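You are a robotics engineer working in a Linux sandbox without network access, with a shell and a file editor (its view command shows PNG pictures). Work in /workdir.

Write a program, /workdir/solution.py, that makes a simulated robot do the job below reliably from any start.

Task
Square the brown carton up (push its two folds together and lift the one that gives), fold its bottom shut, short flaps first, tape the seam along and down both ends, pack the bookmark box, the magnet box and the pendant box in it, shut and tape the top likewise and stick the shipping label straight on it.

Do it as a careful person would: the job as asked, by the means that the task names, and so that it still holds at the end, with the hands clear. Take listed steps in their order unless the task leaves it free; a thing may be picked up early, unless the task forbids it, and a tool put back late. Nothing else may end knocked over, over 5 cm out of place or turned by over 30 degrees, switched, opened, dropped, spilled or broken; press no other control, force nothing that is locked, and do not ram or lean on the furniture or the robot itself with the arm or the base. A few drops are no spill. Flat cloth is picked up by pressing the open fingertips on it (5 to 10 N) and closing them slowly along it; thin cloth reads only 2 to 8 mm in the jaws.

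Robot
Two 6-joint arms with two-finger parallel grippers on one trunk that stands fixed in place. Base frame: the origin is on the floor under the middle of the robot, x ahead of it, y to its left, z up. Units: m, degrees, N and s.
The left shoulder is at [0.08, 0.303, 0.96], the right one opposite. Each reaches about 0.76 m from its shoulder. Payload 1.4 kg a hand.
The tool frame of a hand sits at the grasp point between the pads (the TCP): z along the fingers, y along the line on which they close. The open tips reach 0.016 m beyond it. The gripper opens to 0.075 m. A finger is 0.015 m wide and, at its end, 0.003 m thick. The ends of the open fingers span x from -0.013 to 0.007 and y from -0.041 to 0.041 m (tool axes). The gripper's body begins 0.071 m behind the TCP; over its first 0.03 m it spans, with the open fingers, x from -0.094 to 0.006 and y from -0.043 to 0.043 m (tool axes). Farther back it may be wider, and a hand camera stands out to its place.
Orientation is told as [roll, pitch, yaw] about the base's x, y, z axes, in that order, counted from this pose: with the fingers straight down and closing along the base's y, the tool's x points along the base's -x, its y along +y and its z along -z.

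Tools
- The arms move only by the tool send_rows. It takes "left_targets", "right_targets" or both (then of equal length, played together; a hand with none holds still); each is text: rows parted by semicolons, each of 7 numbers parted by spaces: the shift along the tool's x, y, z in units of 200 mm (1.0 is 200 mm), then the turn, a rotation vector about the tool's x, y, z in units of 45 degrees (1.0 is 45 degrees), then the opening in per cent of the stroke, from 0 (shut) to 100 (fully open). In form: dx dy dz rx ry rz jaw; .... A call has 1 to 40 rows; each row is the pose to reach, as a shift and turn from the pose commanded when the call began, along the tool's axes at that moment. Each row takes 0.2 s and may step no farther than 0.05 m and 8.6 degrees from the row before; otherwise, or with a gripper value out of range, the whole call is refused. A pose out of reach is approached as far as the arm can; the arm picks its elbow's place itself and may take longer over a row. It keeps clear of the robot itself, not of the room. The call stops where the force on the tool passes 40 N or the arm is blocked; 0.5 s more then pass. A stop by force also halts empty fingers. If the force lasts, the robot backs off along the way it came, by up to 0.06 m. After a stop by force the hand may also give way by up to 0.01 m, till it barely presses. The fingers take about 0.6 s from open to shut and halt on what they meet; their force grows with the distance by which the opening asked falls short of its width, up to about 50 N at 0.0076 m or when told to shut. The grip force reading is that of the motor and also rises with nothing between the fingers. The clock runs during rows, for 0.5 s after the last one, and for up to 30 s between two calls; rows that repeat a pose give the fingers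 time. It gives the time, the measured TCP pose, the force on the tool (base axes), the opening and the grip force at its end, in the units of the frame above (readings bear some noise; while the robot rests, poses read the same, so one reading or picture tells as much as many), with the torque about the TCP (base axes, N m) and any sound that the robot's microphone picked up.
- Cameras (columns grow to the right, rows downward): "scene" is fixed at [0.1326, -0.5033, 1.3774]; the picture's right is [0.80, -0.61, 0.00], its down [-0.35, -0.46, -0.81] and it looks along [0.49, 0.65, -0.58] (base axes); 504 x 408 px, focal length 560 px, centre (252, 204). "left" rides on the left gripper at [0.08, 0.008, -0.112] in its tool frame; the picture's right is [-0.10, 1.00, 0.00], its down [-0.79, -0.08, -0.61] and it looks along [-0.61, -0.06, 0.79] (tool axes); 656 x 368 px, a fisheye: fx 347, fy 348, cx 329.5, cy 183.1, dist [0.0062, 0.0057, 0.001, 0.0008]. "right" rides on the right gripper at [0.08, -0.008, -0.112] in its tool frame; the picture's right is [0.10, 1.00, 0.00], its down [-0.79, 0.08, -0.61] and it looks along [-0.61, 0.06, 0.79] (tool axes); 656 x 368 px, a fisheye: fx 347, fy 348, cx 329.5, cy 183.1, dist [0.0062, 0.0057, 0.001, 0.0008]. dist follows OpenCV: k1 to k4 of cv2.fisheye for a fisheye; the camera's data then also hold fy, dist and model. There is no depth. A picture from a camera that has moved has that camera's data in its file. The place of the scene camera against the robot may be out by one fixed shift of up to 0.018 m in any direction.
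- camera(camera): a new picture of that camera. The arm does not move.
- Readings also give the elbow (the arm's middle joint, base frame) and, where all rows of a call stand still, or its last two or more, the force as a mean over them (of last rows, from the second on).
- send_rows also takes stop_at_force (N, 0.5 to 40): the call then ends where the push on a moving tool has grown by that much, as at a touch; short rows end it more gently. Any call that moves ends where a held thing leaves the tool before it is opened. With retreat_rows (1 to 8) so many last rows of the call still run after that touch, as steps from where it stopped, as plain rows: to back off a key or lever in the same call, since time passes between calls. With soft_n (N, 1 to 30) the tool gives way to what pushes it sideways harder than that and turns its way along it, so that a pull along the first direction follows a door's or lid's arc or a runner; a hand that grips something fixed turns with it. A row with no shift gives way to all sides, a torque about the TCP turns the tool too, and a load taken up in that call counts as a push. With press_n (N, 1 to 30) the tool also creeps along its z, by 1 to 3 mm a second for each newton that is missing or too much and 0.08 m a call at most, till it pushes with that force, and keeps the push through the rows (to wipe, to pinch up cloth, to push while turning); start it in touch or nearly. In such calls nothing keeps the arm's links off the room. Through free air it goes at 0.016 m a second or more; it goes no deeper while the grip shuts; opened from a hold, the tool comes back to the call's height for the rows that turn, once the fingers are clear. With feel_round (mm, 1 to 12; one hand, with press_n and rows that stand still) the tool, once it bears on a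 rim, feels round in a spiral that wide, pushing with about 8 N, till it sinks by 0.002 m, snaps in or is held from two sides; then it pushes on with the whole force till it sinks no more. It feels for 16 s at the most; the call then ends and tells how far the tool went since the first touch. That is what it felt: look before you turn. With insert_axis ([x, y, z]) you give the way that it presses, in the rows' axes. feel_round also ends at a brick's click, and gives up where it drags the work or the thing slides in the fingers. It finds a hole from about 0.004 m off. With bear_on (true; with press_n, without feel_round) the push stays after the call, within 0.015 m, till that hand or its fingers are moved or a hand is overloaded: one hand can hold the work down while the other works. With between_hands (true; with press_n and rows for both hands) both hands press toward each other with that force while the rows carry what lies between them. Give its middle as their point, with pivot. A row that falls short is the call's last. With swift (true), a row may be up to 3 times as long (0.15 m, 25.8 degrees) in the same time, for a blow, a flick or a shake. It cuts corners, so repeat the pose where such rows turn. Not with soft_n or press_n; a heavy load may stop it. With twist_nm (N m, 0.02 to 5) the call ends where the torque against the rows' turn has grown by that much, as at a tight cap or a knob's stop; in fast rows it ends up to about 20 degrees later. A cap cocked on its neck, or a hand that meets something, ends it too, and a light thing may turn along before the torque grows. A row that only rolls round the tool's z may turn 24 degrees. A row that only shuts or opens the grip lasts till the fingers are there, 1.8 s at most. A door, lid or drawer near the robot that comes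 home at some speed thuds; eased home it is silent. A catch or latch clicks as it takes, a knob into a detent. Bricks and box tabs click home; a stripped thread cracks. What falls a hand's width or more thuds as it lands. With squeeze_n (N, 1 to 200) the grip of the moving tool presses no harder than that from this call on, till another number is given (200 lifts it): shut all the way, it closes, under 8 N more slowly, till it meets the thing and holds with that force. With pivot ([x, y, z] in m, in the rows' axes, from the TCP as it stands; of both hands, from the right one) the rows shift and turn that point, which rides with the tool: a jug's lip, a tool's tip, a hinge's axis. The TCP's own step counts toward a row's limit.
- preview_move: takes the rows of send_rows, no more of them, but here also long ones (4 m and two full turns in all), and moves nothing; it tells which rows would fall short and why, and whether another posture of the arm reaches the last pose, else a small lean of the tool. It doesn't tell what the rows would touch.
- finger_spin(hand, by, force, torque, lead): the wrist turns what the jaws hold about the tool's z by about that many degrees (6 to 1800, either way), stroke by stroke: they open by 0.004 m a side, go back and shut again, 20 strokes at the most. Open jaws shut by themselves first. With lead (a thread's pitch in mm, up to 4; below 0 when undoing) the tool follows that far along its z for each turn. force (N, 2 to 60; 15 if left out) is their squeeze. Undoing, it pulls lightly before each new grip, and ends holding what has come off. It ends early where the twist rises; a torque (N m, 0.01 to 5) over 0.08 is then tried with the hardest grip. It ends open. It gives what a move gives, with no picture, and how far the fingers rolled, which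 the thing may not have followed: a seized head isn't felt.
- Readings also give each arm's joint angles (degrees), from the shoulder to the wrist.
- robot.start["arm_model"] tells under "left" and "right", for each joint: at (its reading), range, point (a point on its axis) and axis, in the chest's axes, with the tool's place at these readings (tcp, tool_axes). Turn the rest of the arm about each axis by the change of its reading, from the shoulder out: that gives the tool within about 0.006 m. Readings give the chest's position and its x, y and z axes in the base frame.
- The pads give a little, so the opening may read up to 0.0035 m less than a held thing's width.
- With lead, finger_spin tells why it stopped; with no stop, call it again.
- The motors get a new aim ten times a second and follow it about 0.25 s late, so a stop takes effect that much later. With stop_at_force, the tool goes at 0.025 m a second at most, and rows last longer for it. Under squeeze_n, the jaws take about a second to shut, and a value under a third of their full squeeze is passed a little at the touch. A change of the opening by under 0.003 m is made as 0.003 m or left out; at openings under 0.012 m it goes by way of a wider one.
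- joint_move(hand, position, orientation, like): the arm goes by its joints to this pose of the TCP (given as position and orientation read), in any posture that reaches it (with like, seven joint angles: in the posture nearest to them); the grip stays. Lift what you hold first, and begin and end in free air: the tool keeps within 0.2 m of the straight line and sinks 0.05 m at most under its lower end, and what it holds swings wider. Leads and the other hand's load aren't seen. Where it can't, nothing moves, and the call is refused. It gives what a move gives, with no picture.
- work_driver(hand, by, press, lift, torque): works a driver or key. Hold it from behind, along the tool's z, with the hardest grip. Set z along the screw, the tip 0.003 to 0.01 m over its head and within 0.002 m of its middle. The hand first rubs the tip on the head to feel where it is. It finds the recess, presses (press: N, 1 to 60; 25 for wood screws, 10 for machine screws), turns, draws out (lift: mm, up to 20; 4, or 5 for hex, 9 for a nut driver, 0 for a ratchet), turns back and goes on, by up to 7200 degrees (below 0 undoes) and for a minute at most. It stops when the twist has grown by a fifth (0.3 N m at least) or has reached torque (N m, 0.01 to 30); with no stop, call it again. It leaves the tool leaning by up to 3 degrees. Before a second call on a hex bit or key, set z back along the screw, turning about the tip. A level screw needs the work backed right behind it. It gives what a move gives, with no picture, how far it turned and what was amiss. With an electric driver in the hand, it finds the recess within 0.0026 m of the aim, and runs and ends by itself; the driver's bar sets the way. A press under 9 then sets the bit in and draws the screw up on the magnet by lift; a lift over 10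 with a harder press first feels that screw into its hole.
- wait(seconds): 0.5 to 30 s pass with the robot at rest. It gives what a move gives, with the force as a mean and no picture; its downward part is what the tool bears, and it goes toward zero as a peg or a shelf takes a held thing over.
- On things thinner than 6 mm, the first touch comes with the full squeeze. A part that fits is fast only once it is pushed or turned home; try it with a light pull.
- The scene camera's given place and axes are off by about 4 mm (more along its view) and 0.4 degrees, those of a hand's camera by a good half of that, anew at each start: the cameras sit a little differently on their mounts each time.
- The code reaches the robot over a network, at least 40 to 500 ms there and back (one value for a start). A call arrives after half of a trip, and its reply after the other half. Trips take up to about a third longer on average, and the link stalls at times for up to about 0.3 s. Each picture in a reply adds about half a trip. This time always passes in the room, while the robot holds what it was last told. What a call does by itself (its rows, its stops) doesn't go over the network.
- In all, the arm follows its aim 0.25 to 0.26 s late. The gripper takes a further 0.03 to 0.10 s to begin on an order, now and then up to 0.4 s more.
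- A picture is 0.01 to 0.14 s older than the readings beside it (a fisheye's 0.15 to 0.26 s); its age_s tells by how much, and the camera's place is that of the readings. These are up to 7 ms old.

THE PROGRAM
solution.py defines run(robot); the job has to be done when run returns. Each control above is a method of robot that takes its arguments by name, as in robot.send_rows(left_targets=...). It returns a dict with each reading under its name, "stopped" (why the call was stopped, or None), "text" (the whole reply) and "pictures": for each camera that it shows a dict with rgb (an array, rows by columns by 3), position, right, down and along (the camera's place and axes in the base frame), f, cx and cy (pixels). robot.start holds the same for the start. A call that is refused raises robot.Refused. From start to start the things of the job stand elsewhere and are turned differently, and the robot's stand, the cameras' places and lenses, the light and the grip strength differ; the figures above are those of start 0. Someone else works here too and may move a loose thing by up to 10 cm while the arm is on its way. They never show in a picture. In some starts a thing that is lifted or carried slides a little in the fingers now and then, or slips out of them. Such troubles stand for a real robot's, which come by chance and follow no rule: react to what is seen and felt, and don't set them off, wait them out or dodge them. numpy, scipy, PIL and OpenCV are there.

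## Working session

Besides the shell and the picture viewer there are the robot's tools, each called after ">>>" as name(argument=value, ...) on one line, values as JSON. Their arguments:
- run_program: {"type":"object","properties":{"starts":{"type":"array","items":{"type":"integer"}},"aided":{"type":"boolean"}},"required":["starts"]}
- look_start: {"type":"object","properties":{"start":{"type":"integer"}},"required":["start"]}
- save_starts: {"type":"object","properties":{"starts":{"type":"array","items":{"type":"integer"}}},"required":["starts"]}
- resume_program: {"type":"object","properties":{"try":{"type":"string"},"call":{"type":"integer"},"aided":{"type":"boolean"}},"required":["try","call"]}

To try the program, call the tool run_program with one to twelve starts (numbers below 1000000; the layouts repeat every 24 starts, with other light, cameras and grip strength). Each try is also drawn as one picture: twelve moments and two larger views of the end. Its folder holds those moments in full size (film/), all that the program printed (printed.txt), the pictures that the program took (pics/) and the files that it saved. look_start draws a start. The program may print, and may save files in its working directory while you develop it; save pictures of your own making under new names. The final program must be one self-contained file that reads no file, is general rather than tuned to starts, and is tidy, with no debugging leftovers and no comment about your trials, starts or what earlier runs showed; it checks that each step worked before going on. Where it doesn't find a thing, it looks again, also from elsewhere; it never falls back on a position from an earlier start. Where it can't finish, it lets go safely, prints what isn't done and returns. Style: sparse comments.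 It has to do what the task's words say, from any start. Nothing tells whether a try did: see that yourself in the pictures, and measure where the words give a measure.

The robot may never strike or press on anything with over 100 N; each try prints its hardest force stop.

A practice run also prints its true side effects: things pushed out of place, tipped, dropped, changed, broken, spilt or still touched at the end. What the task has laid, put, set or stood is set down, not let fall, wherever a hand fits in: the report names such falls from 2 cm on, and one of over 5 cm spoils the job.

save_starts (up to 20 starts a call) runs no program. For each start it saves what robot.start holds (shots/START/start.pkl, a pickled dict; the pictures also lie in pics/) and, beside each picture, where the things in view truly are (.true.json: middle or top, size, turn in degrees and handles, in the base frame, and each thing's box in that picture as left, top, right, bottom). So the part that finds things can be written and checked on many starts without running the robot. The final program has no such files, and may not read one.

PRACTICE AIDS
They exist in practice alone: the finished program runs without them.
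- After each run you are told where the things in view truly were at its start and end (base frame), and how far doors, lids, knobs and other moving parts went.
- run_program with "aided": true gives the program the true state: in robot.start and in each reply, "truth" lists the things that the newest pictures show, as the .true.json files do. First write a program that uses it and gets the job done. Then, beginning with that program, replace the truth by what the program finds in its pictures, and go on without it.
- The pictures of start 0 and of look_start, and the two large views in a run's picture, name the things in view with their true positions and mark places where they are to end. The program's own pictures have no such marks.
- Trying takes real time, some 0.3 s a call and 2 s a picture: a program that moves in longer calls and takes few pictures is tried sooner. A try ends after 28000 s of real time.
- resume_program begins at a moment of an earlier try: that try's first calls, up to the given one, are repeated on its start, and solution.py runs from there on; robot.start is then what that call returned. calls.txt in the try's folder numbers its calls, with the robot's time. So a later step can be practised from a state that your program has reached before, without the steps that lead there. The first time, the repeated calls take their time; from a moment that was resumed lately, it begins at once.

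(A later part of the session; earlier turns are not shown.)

```bash
cd /workdir && cat src/e_space.py src/i_poses.py
```

```text
# ---------------------------------------------------------------- clearance

class Block:
    """An obstacle: a box with its pose and half sizes."""

    def __init__(self, T, half):
        self.T, self.half = T, np.asarray(half, float)

    def distance(self, points):
        d = np.abs((points - self.T[:3, 3]) @ self.T[:3, :3]) - self.half
        return np.linalg.norm(np.maximum(d, 0), axis=-1) + np.minimum(d.max(-1), 0)


def chain(a, b, n):
    return np.linspace(np.asarray(a, float), np.asarray(b, float), n)


def hand_balls(jaw):
    """Balls (x, y, z, radius) in tool axes that cover the hand behind its fingertips."""
    parts = [chain((-0.044, 0, -0.1, 0.03), (-0.044, 0, -0.17, 0.036), 4),
             chain((0, 0, -0.135, 0.008), (0.08, 0, -0.112, 0.018), 4)]
    for s in (-1, 1):
        inner, outer = s * (jaw / 2 + 0.003), s * (jaw / 2 + 0.017)
        parts += [chain((0.004, inner, -0.005, 0.005), (0.003, outer, -0.058, 0.006), 4),
                  chain((-0.028, inner, -0.005, 0.004), (-0.048, inner, -0.027, 0.004), 2),
                  chain((-0.074, inner, -0.039, 0.004), (-0.102, inner, -0.05, 0.004), 2),
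                  chain((-0.025, outer, -0.058, 0.006), (-0.1, outer, -0.058, 0.006), 4),
                  chain((-0.002, s * 0.037, -0.077, 0.009), (-0.088, s * 0.037, -0.077, 0.009), 5)]
    return np.vstack(parts)


def hand_hulls(jaw):
    """Corners of the two fingers and of the hand's body, in tool axes."""
    finger = vec((0.008, 0, 0.016), (-0.013, 0, 0.016), (0.008, 0.003, 0.016), (0.008, 0.022, -0.053),
                 (0.008, 0, -0.06), (-0.105, 0, -0.047), (-0.1, 0.022, -0.055)) + (0, jaw / 2, 0)
    body = [(x, y, z) for x in (-0.105, 0.008) for y in (-0.048, 0.048) for z in (-0.068, -0.1)]
    return finger, finger * (1, -1, 1), np.array(body)


def placed(T, balls):
    return np.column_stack([apply(T, balls[:, :3]), balls[:, 3]])


LINK_BALLS = (chain((0, 0, 0.05, 0.048), (0, 0, UPPER, 0.05), 5),
              np.vstack([chain((0, 0, 0.055, 0.048), (0.245, 0, 0.06, 0.042), 6)]),
              chain((0, 0, -0.07, 0.04), (0.06, 0, -0.07, 0.038), 3))


def arm_balls(hand, T, jaw):
    links = arm_frames(hand, solve_arm(hand, T)[0])
    return np.vstack([placed(T, hand_balls(jaw))] + [placed(L, b) for L, b in zip(links, LINK_BALLS)])


def clearance(balls, blocks):
    gaps = [balls[:, 2] - TABLE] + [b.distance(balls[:, :3]) for b in blocks]
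    return float((np.min(gaps, 0) - balls[:, 3]).min())


def apart(a, b):
    d = np.linalg.norm(a[:, None, :3] - b[None, :, :3], axis=-1)
    return float((d - a[:, None, 3] - b[None, :, 3]).min())


def other(hand):
    return HANDS[hand == "left"]


def joint_line(hand, qa, qb, step=4.0):
    n = max(1, math.ceil(np.abs(qb - qa).max() / step))
    return [arm_frames(hand, qa + (qb - qa) * i / n)[-1] for i in range(1, n + 1)]


def free_way(hand, start, goal, blocks, partner, load, jaw, attempt=0, margin=0.02):
    """Poses from start to goal that keep clear of the blocks and the other arm."""
    def gap_at(T):
        balls = np.vstack([arm_balls(hand, T, jaw), placed(T, tip_balls(jaw) if load is None else load)])
        return min(clearance(balls, blocks), apart(balls, partner) - 0.01)

    ends = [(T[:3, 3], gap_at(T) - 0.002) for T in (start, goal)]
    tight = min(5.0, room(hand, start, goal) - 0.2)

    def slack(way, floor):
        worst = 1.0
        for T in way:
            need = min([margin] + [g + 0.3 * norm(T[:3, 3] - p) for p, g in ends])
            worst = min(worst, gap_at(T) - need, (room(hand, T) - tight) * 0.01)
            if worst < floor:
                break
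        return worst

    qa, qb = solve_arm(hand, start)[0], solve_arm(hand, goal)[0]
    lifts = [vec(0, -a, b, 0, 0, 0) for a, b in ((10, 0), (20, 0), (25, 15), (35, 0), (45, 20))]
    plans = [[]] + [via for d in lifts for via in ([(qa + qb) / 2 + d], [qa + d], [qb + d], [qa + d, qb + d])]
    plans, dice = plans[1 + 4 * attempt:] if attempt else plans, np.random.default_rng(attempt)
    for _ in range(150):
        plans.append([q + lifts[dice.integers(4)] + dice.normal(0, 18, 6) for q in (qa, qb)])
    best = (-1.0, None)
    for via in plans:
        stops = [qa] + [np.clip(q, LOW + 6, HIGH - 6) for q in via] + [qb]
        way = [T for a, b in zip(stops, stops[1:]) for T in joint_line(hand, a, b)]
        score = slack(way, best[0])
        if score > best[0]:
            best = (score, way)
        if score >= 0:
            break
    if best[0] < -0.6 * margin:
        raise Failed(f"no free way for the {hand} hand")
    return best[1][:-1] + [goal]


def tip_balls(jaw):
    return np.array([(-0.003, s * (jaw / 2 + 0.002), 0.008, 0.008) for s in (-1, 1)])
# ---------------------------------------------------------------- hand poses
# A carton frame lies on the table; its x runs along the seam to the robot's right, its y away from the robot.

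TIP = vec(-0.003, 0, 0.016)
FOLD_TILT = {"left": 30, "right": 24}
FOLD_CORNER = {"left": 0.0028, "right": 0.0023}
FLOOR = 0.011


def up(T, height):
    return shifted(T, EZ * height)


def tip_at(point, R, spot=TIP):
    return pose(point - R @ spot, R)


def inward(C, hand):
    return -MIRROR[hand] * C[:3, 0]


def end_axes(C, hand, tilt, pitch, skew=0.0):
    """Shut fingers at the hand's end of the carton, tilted away from it and pitched toward the robot."""
    upright = aim(inward(C, hand) * sin(tilt) - EZ * cos(tilt), -C[:3, 1])
    return rot(EZ, -MIRROR[hand] * skew) @ rot(C[:3, 0], pitch) @ upright


def at_fold(C, hand, along, height, pitch=20, extra_tilt=0.0):
    R = end_axes(C, hand, FOLD_TILT[hand] + extra_tilt, pitch, 12)
    corner = (0.007, 0.003 * np.sign(R[:, 1] @ inward(C, hand)), 0.016)
    return tip_at(apply(C, (along, 0, height + FOLD_CORNER[hand])), R, corner)


def fold_at(angle):
    """Where the right fold stands, along and over the flat carton, with the end walls at this angle."""
    return 0.11 + 0.15 * cos(angle), 0.15 * (sin(angle) - sin(2))


def leaving_fold(C, pitch):
    return [at_fold(C, "left", along, height, pitch, 5) for along, height in ((-0.135, 0.04), (-0.17, 0.1), (-0.26, 0.16))]


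def on_ridge(C, angle, force):
    """The right fingers on the raised fold while the end walls stand at this angle."""
    point = apply(C, (0.1145 + 0.15 * cos(angle), 0, 0.007 + 0.15 * sin(angle)))
    slant = max(0, 115 - angle)
    push = -(EZ * cos(slant) + C[:3, 0] * sin(slant)) * force
    return pushing("right", tip_at(point, end_axes(C, "right", -40, 28), (-0.003, 0, 0.003)), (push, point))


def on_end(C, hand, across, height, pitch, force=0.0, off=0.0, weight=0.0):
    """One fingertip on an end wall; two of them make a hinge."""
    R, n = end_axes(C, hand, 30, pitch, 9), inward(C, hand)
    point = apply(C, (0, across, height)) - n * (HALF_L + off)
    T = tip_at(point, R, TIP + (0, 0.003 * np.sign(R[:, 1] @ n), 0))
    return pushing(hand, T, (n * force + EZ * weight / 2, point))


FINGER_RIDGES = np.vstack([chain((x, s * 0.003, 0.016), (back, s * 0.0143, -0.025), 21) - TIP
                           for x, back in ((0.006, 0.008), (-0.012, -0.05)) for s in (-1, 1)])


def on_flap(hand, hinge, inside, angle, radius, R, force=0.0, off=0.0):
    """The fingers against the outside of a flap that has turned inward by this angle."""
    outside, outward = EZ * sin(angle) - inside * cos(angle), inside * sin(angle) + EZ * cos(angle)
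    ridges = FINGER_RIDGES @ R.T
    deepest = (ridges[ridges @ outward < 0.075 - radius] @ outside).min()
    point = hinge + outward * radius + outside * (0.0035 + off)
    return pushing(hand, tip_at(point - outside * deepest, R), (-outside * force, point))


def on_short_flap(C, hand, deck, angle, force=0.0, off=0.0):
    n = inward(C, hand)
    R = end_axes(C, hand, np.interp(angle, (0, 60, 110, 140), (30, 25, 14, 3)), 20)
    return on_flap(hand, apply(C, (0, -0.012, deck - 0.0065)) - n * 0.11, n, angle, 0.057, R, force, off)


def on_long_flap(C, hand, deck, angle, force=0.0, off=0.0):
    """The left hand pushes the near flap, the right hand hooks the far one."""
    s = MIRROR[hand]
    R = end_axes(C, hand, 36, np.interp(angle, (0, 70), (33, 20)))
    hinge = apply(C, (s * np.interp(angle, (30, 80), (0, 0.012)), s * 0.075, deck - 0.0022))
    return on_flap(hand, hinge, -s * C[:3, 1], angle, 0.057, R, force, off)


def astride(C, height, force=0.0, along=-0.07):
    """The open left fingers on both long flaps."""
    point = apply(C, (along, 0, height))
    return pushing("left", tip_at(point, aim(C[:3, 0] - EZ, -C[:3, 0]), (0.007, 0, 0.016)), (-EZ * force, point))


def steadying(C, height, style, force=0.0):
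    """The shut left fingers on the top, out of the gun's way."""
    along, across, bearing, slope, roll = style
    ahead, point = C[:3, 0] * cos(bearing) - C[:3, 1] * sin(bearing), apply(C, (along, across, height))
    R = aim(ahead * cos(slope) - EZ * sin(slope), -ahead) @ rot(EZ, roll)
    return pushing("left", tip_at(point, R), (-EZ * force, point))


# The gun's frame lies on the table under it. It is turned with one grasp and worked with the other.
GUN_WEIGHT, GUN_MASS, ROLLER = 4.7, vec(0.025, -0.005, 0.026), vec(0.1415, -0.0505, 0.029)
TURNING = pose((-0.058, -0.018, 0.024), aim(EX * sin(25) - EZ * cos(25), -EX))
WORKING = pose((-0.046, -0.018, 0.024), aim(-EZ, EX))
GUN_GRASPS = [TURNING, WORKING] + [pose((-0.058, -0.018, 0.024), aim(EX * sin(a) - EZ * cos(a), -EX)) for a in (0, 40)]
GUN_BALLS = np.vstack([chain((-0.145, -0.018, 0.029, 0.017), (-0.02, -0.018, 0.029, 0.017), 6),
                       [(0.037 + 0.03 * cos(a), 0.0075 + 0.03 * sin(a), 0.029, 0.029) for a in range(0, 360, 45)],
                       [(0.095, -0.035, 0.029, 0.029), (*ROLLER, 0.024)]])


def bearing_gun(G, grasp, *loads):
    return pushing("right", G @ grasp, (EZ * GUN_WEIGHT, apply(G, GUN_MASS)), *loads)


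def rolling(C, along, height, lean):
    """The gun with its roller's axle at this place over the seam, its handle leaning to the left."""
    u = C[:3, 0]
    x, y = u * sin(lean) - EZ * cos(lean), u * cos(lean) + EZ * sin(lean)
    return tip_at(apply(C, (along, 0, height)), np.column_stack([x, y, np.cross(x, y)]), ROLLER)


def taping(C, along, height, lean, force=0.0, bearing=90.0):
    """The right hand's pose for it; bearing tells from where the roller presses: 0 right, 90 above, 180 left."""
    G = rolling(C, along, height, lean)
    return bearing_gun(G, WORKING, (-(C[:3, 0] * cos(bearing) + EZ * sin(bearing)) * force, apply(G, ROLLER)))


def box_balls(name):
    size = BOXES[name][1]
    r = size[2] / 2
    xs, ys = [np.linspace(-1, 1, math.ceil(s / r / 2) + 1) * (s / 2 - 0.7 * r) for s in size[:2]]
    return np.array([(x, y, r, r) for x in xs for y in ys])


def box_grasp(name, turn, lean, offset=0.0):
    """The hand in a box's frame; it leans toward its camera's side and grips that much off the middle."""
    tips = 0.008 if name == "bookmark" else 0.012
    height = tips + 0.016 * cos(lean) + max(0.008 * sin(lean), -0.013 * sin(lean))
    return flat_pose(0, 0, turn, 0) @ pose((offset, 0, height), aim(-EZ * cos(lean) - EX * sin(lean), EX))


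def pressing(point, bearing, tilt, side):
    """Shut fingers with the long edge of their tip on a level face."""
    ahead = vec(cos(bearing), sin(bearing), 0)
    return tip_at(point, aim(ahead * sin(tilt) - EZ * cos(tilt), side * np.cross(EZ, ahead)))


PACKING_OFFSET = 0.016
# Across the carton, the level set on, and the hand's tilt toward the robot, which lifts the wrist over the far flap.
SEATS = {"bookmark": (0.041, FLOOR, 18), "magnet": (-0.023, FLOOR + 0.009, 0), "pendant": (-0.016, FLOOR + 0.032, 0)}


def packing_way(C, name, lean):
    """Poses of the right hand from above the flaps down to the box's seat; the heel goes in before the camera."""
    across, floor, tilt = SEATS[name]
    held = box_grasp(name, 0, lean, PACKING_OFFSET)
    reach = BOXES[name][1] / 2
    height = floor + held[2, 3] * cos(tilt) + reach[1] * sin(tilt) + reach[0] * abs(sin(lean + 7))
    keys = ((0.03, 0.005, 0.235, 18), (0.03, 0.003, 0.17, 8), (0.03, 0, 0.115, tilt / 2), (0.014, across * 0.8, 0.09, tilt),
            (0.014, across, max(0.072, height + 0.008), tilt), (PACKING_OFFSET, across, height, tilt))
    return [C @ pose((a, b, z), rot(EX, t) @ box_grasp(name, 0, -7)[:3, :3]) for a, b, z, t in keys]


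def label_grasp(twist, pitch, side):
    return pose((0.002 - LABEL_HALF[0], 0, FEEDER_TOP + 0.002), rot(EZ, twist) @ aim(EX * cos(pitch) - EZ * sin(pitch), side * EY))
```

```bash
cd /workdir && cat src/j_place.py
```

```text
# ---------------------------------------------------------------- the work place

BODY = [Block(pose((-0.1, 0, 0.45)), (0.25, 0.6, 0.45)), Block(pose((-0.05, 0, 1.1)), (0.09, 0.1, 0.4))]
GUN_PARTS = (((-0.085, -0.018, 0.029), (0.07, 0.013, 0.029)), ((0.037, 0.0075, 0.029), (0.053, 0.053, 0.029)),
             ((0.12, -0.04, 0.029), (0.035, 0.025, 0.029)))
FLAT_BULK = ((0.075, 0, 0.006), (0.185, FLAP_END, 0.006))


def rest_pose(hand):
    return arm_frames(hand, vec(4, 0, 92, 68, 90, 0))[-1]


def lying(T, size):
    return Block(up(T, size[2] / 2), np.asarray(size) / 2)


def gun_blocks(G):
    return [Block(G @ pose(centre), half) for centre, half in GUN_PARTS]


def beside(balls, blocks):
    return min([1.0] + [float((b.distance(balls[:, :3]) - balls[:, 3]).min()) for b in blocks])


def first_good(options, score, enough):
    """The first option that scores enough, else the best; and its score."""
    best = (None, -1.0)
    for option in options:
        value = score(option)
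        if value > best[1]:
            best = (option, value)
        if value >= enough:
            break
    return best


class Place:
    """What stands where, how to look at it, and free travel between it."""

    def __init__(self, robot):
        self.rig = Rig(robot)
        self.boxes, self.gun, self.label, self.carton = {}, None, None, None
        self.form, self.shear, self.bulk = None, 88.0, FLAT_BULK
        self.edge, self.wall, self.back = None, 0.41, 0.39
        self.load, self.carried, self.station = dict.fromkeys(HANDS), None, None
        self.gun_home = self.gun_turned = self.bending = self.pitch = None

    def blocks(self, *skip):
        out = BODY + [Block(pose((0.4, self.wall + 0.5, 1.0)), (1.0, 0.5, 1.0)),
                      Block(self.edge @ pose((self.back, 0, 0), rot(EY, 20)) @ pose((0.2, 0, 0.1)), (0.2, 0.32, 0.25))]
        out += [lying(T, BOXES[name][1]) for name, T in self.boxes.items() if name not in skip]
        if self.gun is not None and "gun" not in skip:
            out += gun_blocks(self.gun)
        if self.label is not None and "label" not in skip:
            out.append(lying(self.label @ pose((0.026, 0, 0)), (0.12, 0.118, FEEDER_TOP)))
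        if self.carton is not None and "carton" not in skip:
            out.append(Block(self.carton @ pose(self.bulk[0]), self.bulk[1]))
        return out

    def on_table(self, points):
        """How far the points stay behind the table's front edge."""
        return float(apply(inv(self.edge), points[..., :3])[..., 0].min())

    def slack(self, hand, poses, blocks, jaw=0.0, partner=None):
        """The least clearance (m) over some poses; a degree of room in the joints counts as 2 mm."""
        least = room(hand, *poses) * 0.002
        for T in poses if least > 0 else ():
            balls = arm_balls(hand, T, jaw)
            least = min(least, clearance(balls, blocks), beside(placed(T, tip_balls(jaw)), blocks),
                        1.0 if partner is None else apart(balls, partner))
        return least

    def partner(self, hand):
        h, rig = other(hand), self.rig
        balls = arm_balls(h, rig.at[h], rig.jaw[h])
        return balls if self.load[h] is None else np.vstack([balls, placed(rig.at[h], self.load[h])])

    def travel(self, hand, goal, jaw=None, extra=()):
        rig, load, blocks, stops = self.rig, self.load[hand], self.blocks() + list(extra), 0
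        for attempt in range(5):
            way = free_way(hand, rig.cmd[hand], goal, blocks, self.partner(hand), load, rig.jaw[hand] if jaw is None else jaw, stops)
            stop = rig.move(speed=0.2 if load is None else 0.14, turn=40, jaw=jaw, **{hand: way})
            off = gap(rig.at[hand], goal)
            held_up = stop or off[0] > 0.035 or off[1] > 10
            if off[0] > 0.005 and load is None or held_up: print("  travel off", hand, stop, np.round(off, 3), (rig.at[hand] - goal)[:3, 3])  # DEBUG
            if not held_up and (off[0] < 0.008 or load is not None or attempt > stops):
                return
            rig.resync(hand)
            if held_up:
                stops += 1
                steps = [shifted(rig.cmd[hand], 0.025 * unit(d)) for d in itertools.product((-1, 0, 1), (-1, 0, 1), (0, 1)) if any(d)]
                rig.move(speed=0.06, **{hand: max(steps, key=lambda T: self.slack(hand, [T], blocks, rig.jaw[hand], self.partner(hand)))})
        raise Failed(f"the {hand} arm does not get through")

    def rest(self, *hands):
        for h in hands:
            if max(gap(self.rig.cmd[h], rest_pose(h))) > 0.01:
                self.travel(h, rest_pose(h), jaw=0.0)

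    def back_off(self):
        rig = self.rig
        rig.resync(*HANDS)
        rig.move(speed=0.06, **{h: up(rig.at[h], 0.04) for h in HANDS})

    def snapshot(self, hand):
        self.rig.wait(0.5)
        return self.rig.look(hand)

    def view_from(self, hand, target, distances=(0.22, 0.3), elevations=(50, 90), near=None, avoid=(), extra=(), show=None, side=EZ):
        """A picture of a point from its given side, in a posture close to near and far from the pictures in avoid."""
        blocks, partner = self.blocks() + list(extra), self.partner(hand)
        q = solve_arm(hand, self.rig.cmd[hand] if near is None else near)[0]

        def cost(T):
            eye = apply(T, CAMERA)
            return (np.abs(solve_arm(hand, T)[0] - q).max() + 600 * max(0, 0.52 - unit(eye - target) @ side)
                    + (0 if show is None else 250 * (1 - in_sight(T, show)))
                    + sum(1500 * max(0, 0.15 - norm(eye - v.T[:3, 3])) for v in avoid))

        for T in sorted(viewpoints(hand, target, distances, elevations, 4000, 0 if show is None else 32), key=cost):
            if self.slack(hand, [T], blocks, partner=partner) > 0.02:
                self.travel(hand, T, jaw=0.0, extra=extra)
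                return [self.snapshot(hand)]
        return []

    def seek(self, finder, name, hand, target, views=(), **where):
        """Run a finder on the given pictures, then on new ones from further places."""
        views = list(views)
        found = finder(views) if views else None
        for attempt in range(4):
            if found is not None:
                return found
            if attempt == 2:
                where.update(distances=(0.3, 0.45), elevations=(35, 90))
            views += self.view_from(hand, target, avoid=views, **where)
            found = finder(views[-1:]) if views else None
            if found is None and attempt:
                found = finder(views + [self.rig.look("scene")])
        if found is None:
            raise Failed(f"the {name} is not to be seen")
        return found

    def hunt(self, finder, name, near, views=(), extra=()):
        """Like seek, but all over the table, beginning near a point."""
        views = list(views)
        spots = [apply(self.edge, (x, y, 0)) for x in (0.1, 0.3) for y in (-0.42, -0.14, 0.14, 0.36)]
        spots = [near] + sorted(spots, key=lambda spot: norm(spot - near))
        found = finder(views) if views else None
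        while found is None and spots:
            spot = spots.pop(0)
            hand = HANDS[int(spot[1] < 0)]
            self.rest(other(hand))
            new = self.view_from(hand, spot, (0.28, 0.42), (42, 90), extra=extra)
            views += new
            found = finder(new) if new else None
            found = finder(views) if found is None and len(views) > 1 else found
        if found is None:
            raise Failed(f"the {name} is not to be seen")
        return found

    def inspect(self, finder, name, hand, grasp, target, jaw):
        """Find a thing anew from close by, if possible with the hand already turned for its grasp."""
        T, views = tip_at(target, grasp[:3, :3], (-0.03, 0, 0.105)), []
        if unit(apply(T, CAMERA) - target)[2] > 0.65 and self.slack(hand, [T], self.blocks(), jaw, self.partner(hand)) > 0.012:
            self.travel(hand, T, jaw=jaw)
            views = [self.snapshot(hand)]
        return self.seek(finder, name, hand, target, views, near=up(grasp, 0.08))

    def set_carton(self, T, form):
        self.carton, self.form = T, form
        self.bulk = ((0, 0, form.half[2]), form.half + 0.003)

    def view_carton(self, hand, finder):
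        near = on_end(self.carton, hand, -0.02, self.form.height + 0.03, 20, off=0.05)
        end = MIRROR[hand] * HALF_L
        show = [(end, y, z) for y in (-0.04, 0.04) for z in np.linspace(0.02, self.form.height - 0.02, 4)]
        show += [self.form.half * (x, y, z) for x in (-1, 1) for y in (-1, 1) for z in (0, 2)]
        return self.seek(finder, "carton", hand, apply(self.carton, (0, 0, self.form.half[2])), distances=(0.33, 0.42),
                         elevations=(32, 55), near=near, show=apply(self.carton, show), side=-inward(self.carton, hand))

    def measure(self, *hands):
        """Find the opened carton anew with each of these hands; returns each picture with its own finding."""
        def finder(views):
            T, shear, share = find_carton(views[-1], self.form, self.carton)
            if share > 0.4:
                self.carton = T
            return (views[-1], T, shear) if share > 0.6 and views[-1].name in HANDS else None

        for _ in range(2):
            before, found = self.carton, []
            for h in hands:
                found.append(self.view_carton(h, finder))
            self.carton, self.shear = blend(found[0][1], found[-1][1], 0.5), (found[0][2] + found[-1][2]) / 2
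            if gap(before, self.carton)[0] < 0.04:
                break
        return [f[:2] for f in found]

    def survey(self):
        rig = self.rig
        views = [rig.look(c, data) for c, data in rig.robot.start["pictures"].items()]
        clutter = [Block(pose((0.8, 0, TABLE)), (0.6, 1.0, FEEDER_TOP))]
        for attempt in range(3):
            flat = spot_flat(views)
            if flat is None:
                rig.move(**{h: rest_pose(h) for h in HANDS})
                views = [rig.look(c) for c in ("scene",) + HANDS]
                continue
            self.edge = find_table_edge(views, flat)
            if self.edge is None:
                self.edge = flat @ flat_pose(0.075, -FLAP_END, 90, 0)
            self.rest("right", "left")
            views = [self.snapshot(h) for h in HANDS]
            for h in HANDS:
                blocks, partner = self.blocks() + clutter, self.partner(h)
                poses = [T for T in viewpoints(h, apply(flat, FLAT_BULK[0]), (0.29, 0.38), (50, 90), 2500)
                         if abs(T[:3, 1] @ flat[:3, 0]) > 0.45 and self.slack(h, [T], blocks, partner=partner) > 0.022]
                for T in varied(h, poses, 9, rig.cmd[h]) if poses else ():
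                    self.travel(h, T, extra=clutter)
                    views.append(self.snapshot(h))
                self.travel(h, rest_pose(h), extra=clutter)
            views.append(rig.look("scene"))
            self.carton, sound = adjust(rig, views, flat)
            if sound:
                break
            views = views[-1:] + [rig.look(c) for c in HANDS]
        else:
            raise Failed("the flat carton cannot be measured")
        edge = find_table_edge(views, self.carton)
        self.edge = self.edge if edge is None else edge
        left, right = apply(self.edge, (0.22, 0.32, 0)), apply(self.edge, (0.25, -0.35, 0))
        self.label = self.hunt(find_label, "label", left + self.edge[:3, 0] * 0.1, views, clutter)
        for name in BOXES:
            self.boxes[name] = self.hunt(lambda v: find_box(v, name), name + " box", left, views, clutter)
        self.gun = self.hunt(find_gun, "tape gun", right, views, clutter)
        self.widen()

    def widen(self):
        """The wall and the leaflet lie beyond all things."""
        corners = [apply(T, BOXES[name][1] * (a, b, 0)) for name, T in self.boxes.items() for a in (-0.5, 0.5) for b in (-0.5, 0.5)]
        self.wall = max(self.wall, max(p[1] for p in corners + [apply(self.label, (0, 0.06, 0))]) + 0.07)
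        self.back = max(self.back, apply(inv(self.edge), corners)[:, 0].max() + 0.03)
```

```bash
cd /workdir && cat src/k_boxes.py src/l_gun.py
```

```text
# ---------------------------------------------------------------- moving the boxes

GENTLY = {"stop_at_force": 14}
PACKING_LEANS = (-7, 0, -14)
ALL_LEANS = (0, 12, -12, 24, -24, 36, 44, 50)


def box_jaw(name):
    return min(STROKE, BOXES[name][1][1] + 0.024)


def turns(name):
    return range(0, 360, 90 if name == "pendant" else 180)


def grasps(name, leans=ALL_LEANS):
    """Grasps (turn, lean, offset) of a box, the plainest first."""
    offsets = (0.0, -0.03, 0.03) if name == "bookmark" else (0.0,)
    return [(turn + twist, lean, offset) for twist in (0, -7, 7) for offset in offsets for lean in leans for turn in turns(name)]


class Boxes(Place):
    def ease(self, name, T, blocks, hand, grasp):
        H = T @ box_grasp(name, *grasp)
        return self.slack(hand, [H, up(H, 0.05)], blocks, box_jaw(name))

    def graspable(self, name, T, blocks, need=0.011, leans=ALL_LEANS):
        return any(self.ease(name, T, blocks, h, grasp) > need for grasp in grasps(name, leans) for h in HANDS)

    def packable(self, name, T, blocks, need=0.011):
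        """The right hand's grasp with which a box at T can go into the carton, or None."""
        options = [(turn, lean, PACKING_OFFSET) for lean in PACKING_LEANS for turn in turns(name)]
        grasp, value = first_good(options, lambda grasp: self.ease(name, T, blocks, "right", grasp), 0.011)
        return grasp if value > need else None

    def spot_test(self, name, keep_out, suits):
        """Whether a box may be left at a place: free, suitable, and in no other box's way."""
        blocks, balls = self.blocks(name), box_balls(name)
        others = [(rival, T, self.blocks(name, rival)) for rival, T in self.boxes.items() if rival != name]
        others = [entry for entry in others if self.graspable(*entry)]

        def test(S):
            there, here = placed(S, balls), [lying(S, BOXES[name][1])]
            return (self.on_table(S[:3, 3]) > 0.04 and beside(there, blocks) > 0.02 and beside(there, keep_out) > 0.008
                    and suits(S) and all(self.graspable(rival, T, rest + here) for rival, T, rest in others))

        return test

    def carry(self, name, keep_out, suits):
        """Lift a box to the nearest place that suits; tells whether there is one."""
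        T, blocks, test = self.boxes[name], self.blocks(name), self.spot_test(name, keep_out, suits)
        ways = {}
        for need in (0.009, 0.004):
            for hand, grasp in itertools.product(HANDS, grasps(name)):
                if (hand, grasp[1]) not in ways and self.ease(name, T, blocks, hand, grasp) > need:
                    ways[hand, grasp[1]] = grasp
        spots = [flat_pose(x, y, yaw) for x in np.arange(0.26, 0.62, 0.025) for y in np.arange(-0.6, self.wall, 0.025)
                 for yaw in range(0, turns(name)[1], 15)]
        for S in filter(test, sorted(spots, key=lambda S: norm(S[:3, 3] - T[:3, 3]))) if ways else ():
            for ((hand, _), grasp), turn in itertools.product(ways.items(), turns(name)):
                across = self.form is not None and hand == "left" and S[1, 3] < self.station[1, 3]
                if not across and self.ease(name, S, blocks, hand, (turn, *grasp[1:])) > 0.008:
                    self.rest(other(hand))
                    if self.pick(name, hand, grasp):
                        self.set_down(hand, name, S, S @ box_grasp(name, turn, *grasp[1:]))
                    return True
        return False

    def drag_plan(self, T, top, balls, blocks, test):
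        """A hand, its pose on a thing's top, and a place close by that passes the test and that it can drag the thing to."""
        def ease(S, hand, press):
            return self.slack(hand, [S @ press, up(S @ press, 0.04)], blocks)

        ways = [(h, pressing(top, bearing, tilt, side)) for h in HANDS for tilt in (40, 55)
                for bearing in range(0, 360, 20) for side in (1, -1)]
        ways = [way for way in ways if ease(T, *way) > 0.004]
        steps = np.arange(-0.14, 0.141, 0.02)
        moves = sorted(itertools.product(steps, steps, (0, -15, 15, -30, 30)), key=lambda m: math.hypot(m[0], m[1], m[2] * 0.002))
        close = min(0.008, beside(placed(T, balls), blocks) - 0.002)
        for x, y, turn in [m for m in moves if math.hypot(m[0], m[1]) > 0.03] if ways else ():
            S = shifted(turned(T, apply(T, top), EZ, turn), (x, y, 0))
            if all(beside(placed(blend(T, S, s), balls), blocks) > close for s in (0.25, 0.5, 0.75, 1)) and test(S):
                way, value = first_good(ways, lambda way: min(ease(blend(T, S, s), *way) for s in (0, 0.5, 1)), 0.012)
                if value > 0.004:
                    return (*way, S)
        return None

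    def drag(self, T, hand, press, S, force):
        A, B = T @ press, S @ press
        pull = (B[:3, 3] - A[:3, 3]) / max(gap(A, B)[0], 0.02) * force / 2
        loaded = [pushing(hand, H, (along - EZ * force, apply(H, TIP))) for H, along in ((A, 0), (A, pull), (B, pull), (B, 0))]
        self.rest(other(hand))
        self.travel(hand, up(A, 0.04), jaw=0.0)
        self.rig.move(speed=0.04, turn=15, hold=1, **{hand: [A] + loaded})
        self.rig.move(speed=0.06, **{hand: [B, up(B, 0.04)]})

    def nudge_box(self, name, keep_out, suits):
        """Drag a box that no grasp can take; tells whether there is a place for it."""
        T, top = self.boxes[name], EZ * BOXES[name][1][2]
        plan = self.drag_plan(T, top, box_balls(name), self.blocks(name), self.spot_test(name, keep_out, suits))
        if plan and self.locate(name, plan[0], T @ plan[1]):
            self.drag(self.boxes[name], *plan, 6)
            self.boxes[name] = plan[2]
            self.locate(name, plan[0], plan[2] @ plan[1])
        return plan is not None

    def locate(self, name, hand, H):
        """Look at a box again; tells whether it still lies about where it was."""
        old, size = self.boxes[name], BOXES[name][1]
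        new = self.inspect(lambda views: find_box(views, name, old[:3, 3]), name + " box", hand, H,
                           old[:3, 3] + EZ * size[2], box_jaw(name))
        turn = wrap(heading(new[:3, 0]) - heading(old[:3, 0]), turns(name)[1])
        self.boxes[name] = flat_pose(*new[:2, 3], heading(old[:3, 0]) + turn)
        return norm(new[:3, 3] - old[:3, 3]) < 0.015 and abs(turn) < 9

    def pick(self, name, hand, grasp):
        rig = self.rig
        if not self.locate(name, hand, self.boxes[name] @ box_grasp(name, *grasp)):
            return False
        H = self.boxes[name] @ box_grasp(name, *grasp)
        if self.ease(name, self.boxes[name], self.blocks(name), hand, grasp) < 0.002:
            return False
        self.travel(hand, up(H, 0.05), jaw=box_jaw(name))
        if not rig.move(speed=0.05, hold=1, options=GENTLY, **{hand: H}):
            if abs(rig.grip(hand, 10) - BOXES[name][1][1]) < 0.006:
                self.load[hand] = placed(inv(box_grasp(name, *grasp)), box_balls(name))
                self.carried = (hand, name, self.boxes.pop(name), H)
                rig.move(speed=0.06, hold=1, **{hand: up(H, 0.04)})
                return True
        rig.release(hand, box_jaw(name))
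        rig.move(**{hand: up(H, 0.06)})
        return False

    def set_down(self, hand, name, place, H):
        rig = self.rig
        self.travel(hand, up(H, 0.04))
        rig.move(speed=0.05, hold=1, options=GENTLY, **{hand: H})
        rig.release(hand, box_jaw(name))
        self.load[hand], self.carried, self.boxes[name] = None, None, place
        rig.move(**{hand: up(H, 0.06)})

    def clear_table(self, keep_out):
        """Move the boxes that lie in the way, or that the carton would hide, to where they can be fetched later."""
        standing = Block(up(self.station, OPEN.height / 2), OPEN.half + 0.008)

        def improve(name):
            T, now, later = self.boxes[name], self.blocks(name), self.blocks(name, "carton") + [standing]
            if beside(placed(T, box_balls(name)), keep_out) > 0 and self.graspable(name, T, later, 0.008):
                return False
            return (self.carry(name, keep_out, lambda S: S[1, 3] < self.station[1, 3] and self.packable(name, S, later))
                    or self.carry(name, keep_out + [self.staging()], lambda S: self.graspable(name, S, later))
                    or self.carry(name, keep_out, lambda S: self.graspable(name, S, later))
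                    or self.nudge_box(name, keep_out, lambda S: self.graspable(name, S, later))
                    or not self.graspable(name, T, now, 0.004) and self.nudge_box(name, [], lambda S: self.graspable(name, S, now)))

        for _ in range(10):
            if not any(map(improve, list(self.boxes))):
                break

    def staging(self):
        """Where the left hand passes boxes to the right one."""
        return Block(self.station @ pose((-0.2, -0.06, 0)), (0.1, 0.11, 0.05))

    def make_way(self, name):
        """Move a box that lies beside the named one or where that is to be passed on."""
        zones = [self.staging(), lying(self.boxes[name], BOXES[name][1] + 0.08)]
        for rival, T in list(self.boxes.items()):
            if rival != name and beside(placed(T, box_balls(rival)), zones) < 0:
                blocks = self.blocks(rival, name)
                if any(self.carry(rival, some, lambda S: self.graspable(rival, S, blocks)) for some in (zones, zones[:1])
                       if beside(placed(T, box_balls(rival)), some) < 0):
                    return True
        return False

    def fetch(self, name):
        """Get a box into the right hand, by way of the table if need be; returns the grasp."""
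        for _ in range(10):
            T, blocks = self.boxes[name], self.blocks(name)
            grasp = self.packable(name, T, blocks, 0.004)

            def handy(S):
                return self.graspable(name, S, blocks, leans=ALL_LEANS[:3])

            if grasp:
                self.rest("left")
                if self.pick(name, "right", grasp):
                    return grasp
            elif not (self.carry(name, [], lambda S: self.packable(name, S, blocks)) or self.make_way(name)
                      or not handy(T) and (self.carry(name, [], handy) or self.nudge_box(name, [], handy))
                      or not self.graspable(name, T, blocks) and self.nudge_box(name, [], lambda S: self.graspable(name, S, blocks))):
                break
        raise Failed(f"the {name} box cannot be taken")

    def lies_inside(self, name):
        middle, views = apply(self.carton, (0, 0, 0.05)), []
        for _ in range(2):
            views += self.view_from("right", middle, (0.3, 0.36), (72, 90), avoid=views, show=apply(self.carton, INSIDE))
            if views and box_area(views[-1], name, self.carton) > 0.12:
                return True
        return False

    def pack(self, name):
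        rig = self.rig
        for _ in range(3):
            if name not in self.boxes:
                break
            self.rest("left")
            self.measure("right")
            lean = self.fetch(name)[1]
            way = packing_way(self.carton, name, lean)
            self.travel("right", way[0])
            try:
                stop = rig.move(right=way[1:], speed=0.05, turn=20, hold=1, options=GENTLY)
            except Slipped:
                stop = None
            st(rig, "seat", ["right"]); rig.look("right")  # DEBUG
            out = [T for T in way[::-1] if T[2, 3] > rig.at["right"][2, 3] + 0.005] or way[:1]
            if stop and rig.at["right"][2, 3] > way[-1][2, 3] + 0.012:
                rig.move(right=out, speed=0.06, turn=20)
                self.set_down(*self.carried)
            else:
                rig.release("right", BOXES[name][1][1] + 0.007)
                self.load["right"], self.carried = None, None
                rig.move(right=out, speed=0.06, turn=20)
        if name in self.boxes or not self.lies_inside(name):
            raise Failed(f"the {name} box does not go in")
# ---------------------------------------------------------------- the tape gun

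GUN_JAW = 0.05
END, TAIL = HALF_L + 0.008, 0.052


class Gun(Boxes):
    def gun_spot(self, keep_out):
        """A place and a turn in which the gun can be set down with one grasp and taken with the other."""
        blocks, home = self.blocks("gun"), self.gun_home
        spots = [flat_pose(home[0, 3] + x, home[1, 3] + y, yaw) for x in np.arange(-0.2, 0.081, 0.02)
                 for y in np.arange(-0.12, 0.061, 0.02) for yaw in range(40, 111, 7)]

        def score(G):
            balls = placed(G, GUN_BALLS)
            holds = [up(G @ grasp, z) for grasp in (TURNING, WORKING) for z in (0, 0.08)]
            return min(room("right", *holds) * 0.002, beside(balls, blocks + keep_out), self.on_table(balls[6:]) - 0.029, 0.022
                       ) - 0.03 * abs(G[1, 3] - home[1, 3]) - 0.01 * abs(G[0, 3] - home[0, 3])

        G, value = first_good(spots, score, 1)
        if value < 0:
            raise Failed("there is no room to turn the tape gun")
        return G

    def locate_gun(self, H):
        old = self.gun
        self.gun = self.inspect(lambda views: find_gun(views, old[:3, 3]), "tape gun", "right", H,
                                apply(old, (-0.04, -0.01, 0.045)), STROKE)

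    def can_grasp(self, G, grasp):
        return self.slack("right", [G @ grasp, up(G @ grasp, 0.06)], self.blocks("gun"), GUN_JAW) > 0.004

    def take_gun(self, grasp):
        """Tells whether the gun is in the hand, which then stands a little above its place."""
        rig = self.rig
        self.locate_gun(self.gun @ grasp)
        G = self.gun
        if not self.can_grasp(G, grasp):
            return False
        self.travel("right", up(G @ grasp, 0.06), jaw=GUN_JAW)
        if not rig.move(right=up(G @ grasp, 0.002), speed=0.05, hold=1, options=GENTLY):
            if 0.017 < rig.grip("right", 200) < 0.026:
                self.gun, self.carried = None, ("right", "gun", G, grasp)
                self.load["right"] = placed(inv(grasp), GUN_BALLS)
                rig.move(right=[bearing_gun(up(G, z), grasp) for z in (0.003, 0.04)], speed=0.05, hold=1)
                return True
        rig.release("right", GUN_JAW)
        rig.move(right=up(G @ grasp, 0.08))
        return False

    def put_gun(self, G):
        rig, grasp = self.rig, self.carried[-1]
        self.travel("right", bearing_gun(up(G, 0.04), grasp))
        rig.move(right=[bearing_gun(up(G, 0.002), grasp), up(G @ grasp, 0.002)], speed=0.04, hold=1)
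        rig.release("right", GUN_JAW)
        self.gun, self.load["right"], self.carried = G, None, None
        rig.move(right=up(rig.cmd["right"], 0.08))

    def turn_gun(self, G):
        """Bring the gun to this pose on the table, in stages if no one grasp does it, and see that it lies there."""
        def stage(now):
            turn = wrap(heading(now[:3, 0]) - heading(G[:3, 0]))
            holds = [grasp for grasp in GUN_GRASPS if self.can_grasp(now, grasp)]
            goals = [G @ flat_pose(0, 0, turn * s, 0) for s in (0, 0.25, 0.5, 0.75)]
            return next(((goal, grasp) for goal in goals for grasp in holds if self.can_grasp(goal, grasp)), None)

        for _ in range(8):
            off, plan = gap(self.gun, G), stage(self.gun)
            if off[0] < 0.02 and off[1] < 7:
                return
            if plan is None:
                self.drag_gun(lambda S: self.on_table(S[:3, 3]) > 0.08 and stage(S), lambda S: gap(S, G)[0] < off[0] - 0.08)
            elif self.take_gun(plan[1]):
                self.put_gun(plan[0])
                self.locate_gun(self.gun @ plan[1])
        raise Failed("the tape gun cannot be moved")

    def drag_gun(self, *tests):
        plan = next(filter(None, (self.drag_plan(self.gun, HUB, GUN_BALLS, self.blocks("gun"), test) for test in tests)), None)
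        if plan is None:
            raise Failed("the tape gun lies out of reach")
        before = self.gun
        self.locate_gun(before @ plan[1])
        if gap(before, self.gun)[0] < 0.02:
            self.drag(self.gun, *plan, 11)
            self.gun = plan[2]
            self.locate_gun(self.gun @ plan[1])

    def hold_gun(self):
        for _ in range(4):
            if not self.can_grasp(self.gun, WORKING):
                self.turn_gun(self.gun_turned)
            if self.take_gun(WORKING):
                return
        raise Failed("the tape gun cannot be taken")

    def steadying_for(self, C, deck):
        """The gun's lean for the left end wall, and two poses for the left hand clear of it: one waiting, one holding."""
        sweeps, blocks = {}, self.blocks("carton")
        for lean in (56, 62, 68, 74, 80, 86):
            guns = [rolling(C, a, deck + z, lean) for a, z in ((-0.1, 0.012), (-0.13, 0), (-0.125, -TAIL), (-0.14, -TAIL))]
            body = np.vstack([placed(G, GUN_BALLS) for G in guns])
            if min(self.slack("right", [G @ WORKING for G in guns], blocks, 0.022), beside(body, blocks)) > 0.006:
                sweeps[lean] = np.vstack([body] + [arm_balls("right", self.rig.corrected("right", G @ WORKING, -1), 0.022) for G in guns])
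        if not sweeps:
            raise Failed("the tape gun does not reach the carton's left end")
        top, dice = [Block(up(C, deck / 2), (0.114, 0.079, deck / 2))], np.random.default_rng(0)
        low, high = vec(-0.06, -0.055, -70, 35, -120), vec(0.05, -0.03, 20, 80, 60)

        def score(style):
            poses = [steadying(C, deck + z, style) for z in (0, 0.025)]
            worst = min(room("left", *poses) * 0.001 - 0.01, beside(arm_balls("left", poses[0], 0), top) - 0.004)
            if worst < 0:
                return worst - 0.1, 0
            balls = arm_balls("left", self.rig.corrected("left", up(poses[0], 0.01), -1), 0)
            return max((min(apart(balls, sweep), 0.05) - 0.0003 * abs(lean - 68), lean) for lean, sweep in sweeps.items())

        style = max(dice.uniform(low, high, (200, 5)), key=score)
        best = score(style)
        for size in np.geomspace(0.1, 0.02, 150):
            trial = np.clip(style + (high - low) * dice.normal(0, size, 5), low, high)
            style, best = max((style, best), (trial, score(trial)), key=lambda pair: pair[1])
        print("   steadying", best, style)  # DEBUG
        if best[0] < 0.003:
            raise Failed("the left hand cannot steady the carton")
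        waits = [arm_frames("left", vec(a, b, 85, 55, 90, 0))[-1] for a in (10, 0, -8, -15) for b in (-10, -25)]
        aside = first_good(waits, lambda T: self.slack("left", [T], blocks, partner=sweeps[best[1]]), 0.04)[0]
        return best[1], aside, style

    def roller(self):
        return apply(inv(self.carton) @ self.rig.at["right"] @ inv(WORKING), ROLLER)

    def roll(self, *keys):
        """Lead the gun through keys of taping(); tells whether that ran out tape in one piece."""
        rig, rig.heard = self.rig, ""
        stop = rig.move(right=[taping(self.carton, *key) for key in keys], speed=0.04, turn=20, hold=1)
        print("     roll", (self.roller() * 1000).round(), (rig.force("right") + EZ * 4.7) @ self.carton[:3, :3], rig.heard)  # DEBUG
        return not stop and "rip" in rig.heard and "snap" not in rig.heard

    def meet_wall(self, along, height, lean, force):
        """Press the roller on an end wall and return where it meets it."""
        for _ in range(3):
            self.roll((along, height, lean, force, 0 if along > 0 else 180))
            before, along = along, self.roller()[0]
            if abs(along - before) < 0.004:
                break
        return along

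    def first_half(self, deck, C):
        """Up the right end wall and along the seam, while the left hand keeps the flaps down."""
        rig, axle = self.rig, deck + 0.012
        self.travel("right", taping(C, END + 0.04, deck - TAIL + 0.01, 0))
        self.travel("left", astride(C, deck + 0.08), jaw=STROKE)
        rig.move(left=astride(C, deck + 0.02), speed=0.05)
        rig.move(left=[astride(C, deck + 0.005), astride(C, deck, 13)], speed=0.04, hold=1, jaw=0.044)
        self.roll((END + 0.012, deck - TAIL, 0))
        self.carton = C @ pose((self.meet_wall(END, deck - TAIL, 0, 6) - END, 0, 0))
        good = self.roll((END, deck - 0.005, 0, 6, 0), (END - 0.002, axle + 0.002, 0, 4.5, 15), (0.1, axle + 0.002, 0, 5, 70))
        if good and self.roller()[0] > 0.104:
            self.roll((0.106, axle + 0.016, 0), (0.098, axle + 0.012, 0), (0.098, axle, 0, 5))
        good = (good and self.roller()[0] < 0.105 and self.roll((0.09, axle, 0, 9), (0.01, axle, 0, 10))
                and abs(self.roller()[2] - axle + 0.004) < 0.016)
        if not good:
            along, _, height = self.roller()
            self.roll((along + 0.012, height + 0.005, 0), (along + 0.02, deck + 0.1, 0))
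        rig.move(left=[astride(C, deck + 0.005), astride(C, deck + 0.05, along=-0.11)], speed=0.08)
        return good

    def second_half(self, deck, C, lean, aside, style):
        """On along the seam and down the left end wall, where the left hand steadies the carton."""
        rig, axle = self.rig, deck + 0.012
        self.bulk = ((0, 0, deck / 2), (HALF_L, HALF_W, deck / 2))
        self.travel("left", aside, jaw=0.0)
        good = self.roll((-0.04, axle, lean * 0.15, 9), (-0.075, axle, lean * 0.5, 8), (-0.09, axle, lean, 7))
        if good:
            level = min(deck, self.roller()[2] - 0.008)
            self.travel("left", steadying(C, deck + 0.025, style))
            rig.move(left=[steadying(C, deck + 0.002, style), steadying(C, deck, style, 12)], speed=0.04, hold=1)
            for wide in (0.008, 0.018):
                self.roll((-0.11, axle, lean, 6), (-END - wide, level + 0.007, lean, 4), (-END - wide / 2, level - 0.013, lean, 2, 180))
                wall = self.meet_wall(-END, level - 0.017, lean, 5)
                if self.roller()[2] < level - 0.003:
                    break
            good = self.roller()[2] < level - 0.003 and self.roll((wall, level - TAIL, lean, 5.5, 180))
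            self.roll((wall - 0.016, self.roller()[2], lean))
            rig.move(left=[steadying(C, deck + 0.002, style), steadying(C, deck + 0.018, style)], speed=0.06)
            self.travel("left", aside)
        self.roll((-0.138, max(self.roller()[2], deck - 0.01), lean), (-0.128, deck + 0.03, lean * 0.8),
                  (-0.1, deck + 0.075, lean * 0.5), (-0.05, deck + 0.105, lean * 0.2))
        return good

    def tape(self, deck):
        """One strip from wall to wall, torn off as the gun leaves; tells whether it is whole."""
        self.hold_gun()
        C = self.carton
        self.measure("left")
        if gap(C, self.carton)[0] > 0.02 or gap(C, self.carton)[1] > 7:
            self.put_gun(self.gun_turned)
            return False
        self.carton = C
        plan = self.steadying_for(C, deck)
        good = self.first_half(deck, C) and self.second_half(deck, C, *plan)
        self.rig.look("scene"); print("   taped", good, angles())  # DEBUG
        self.put_gun(self.gun_turned)
        return good
```

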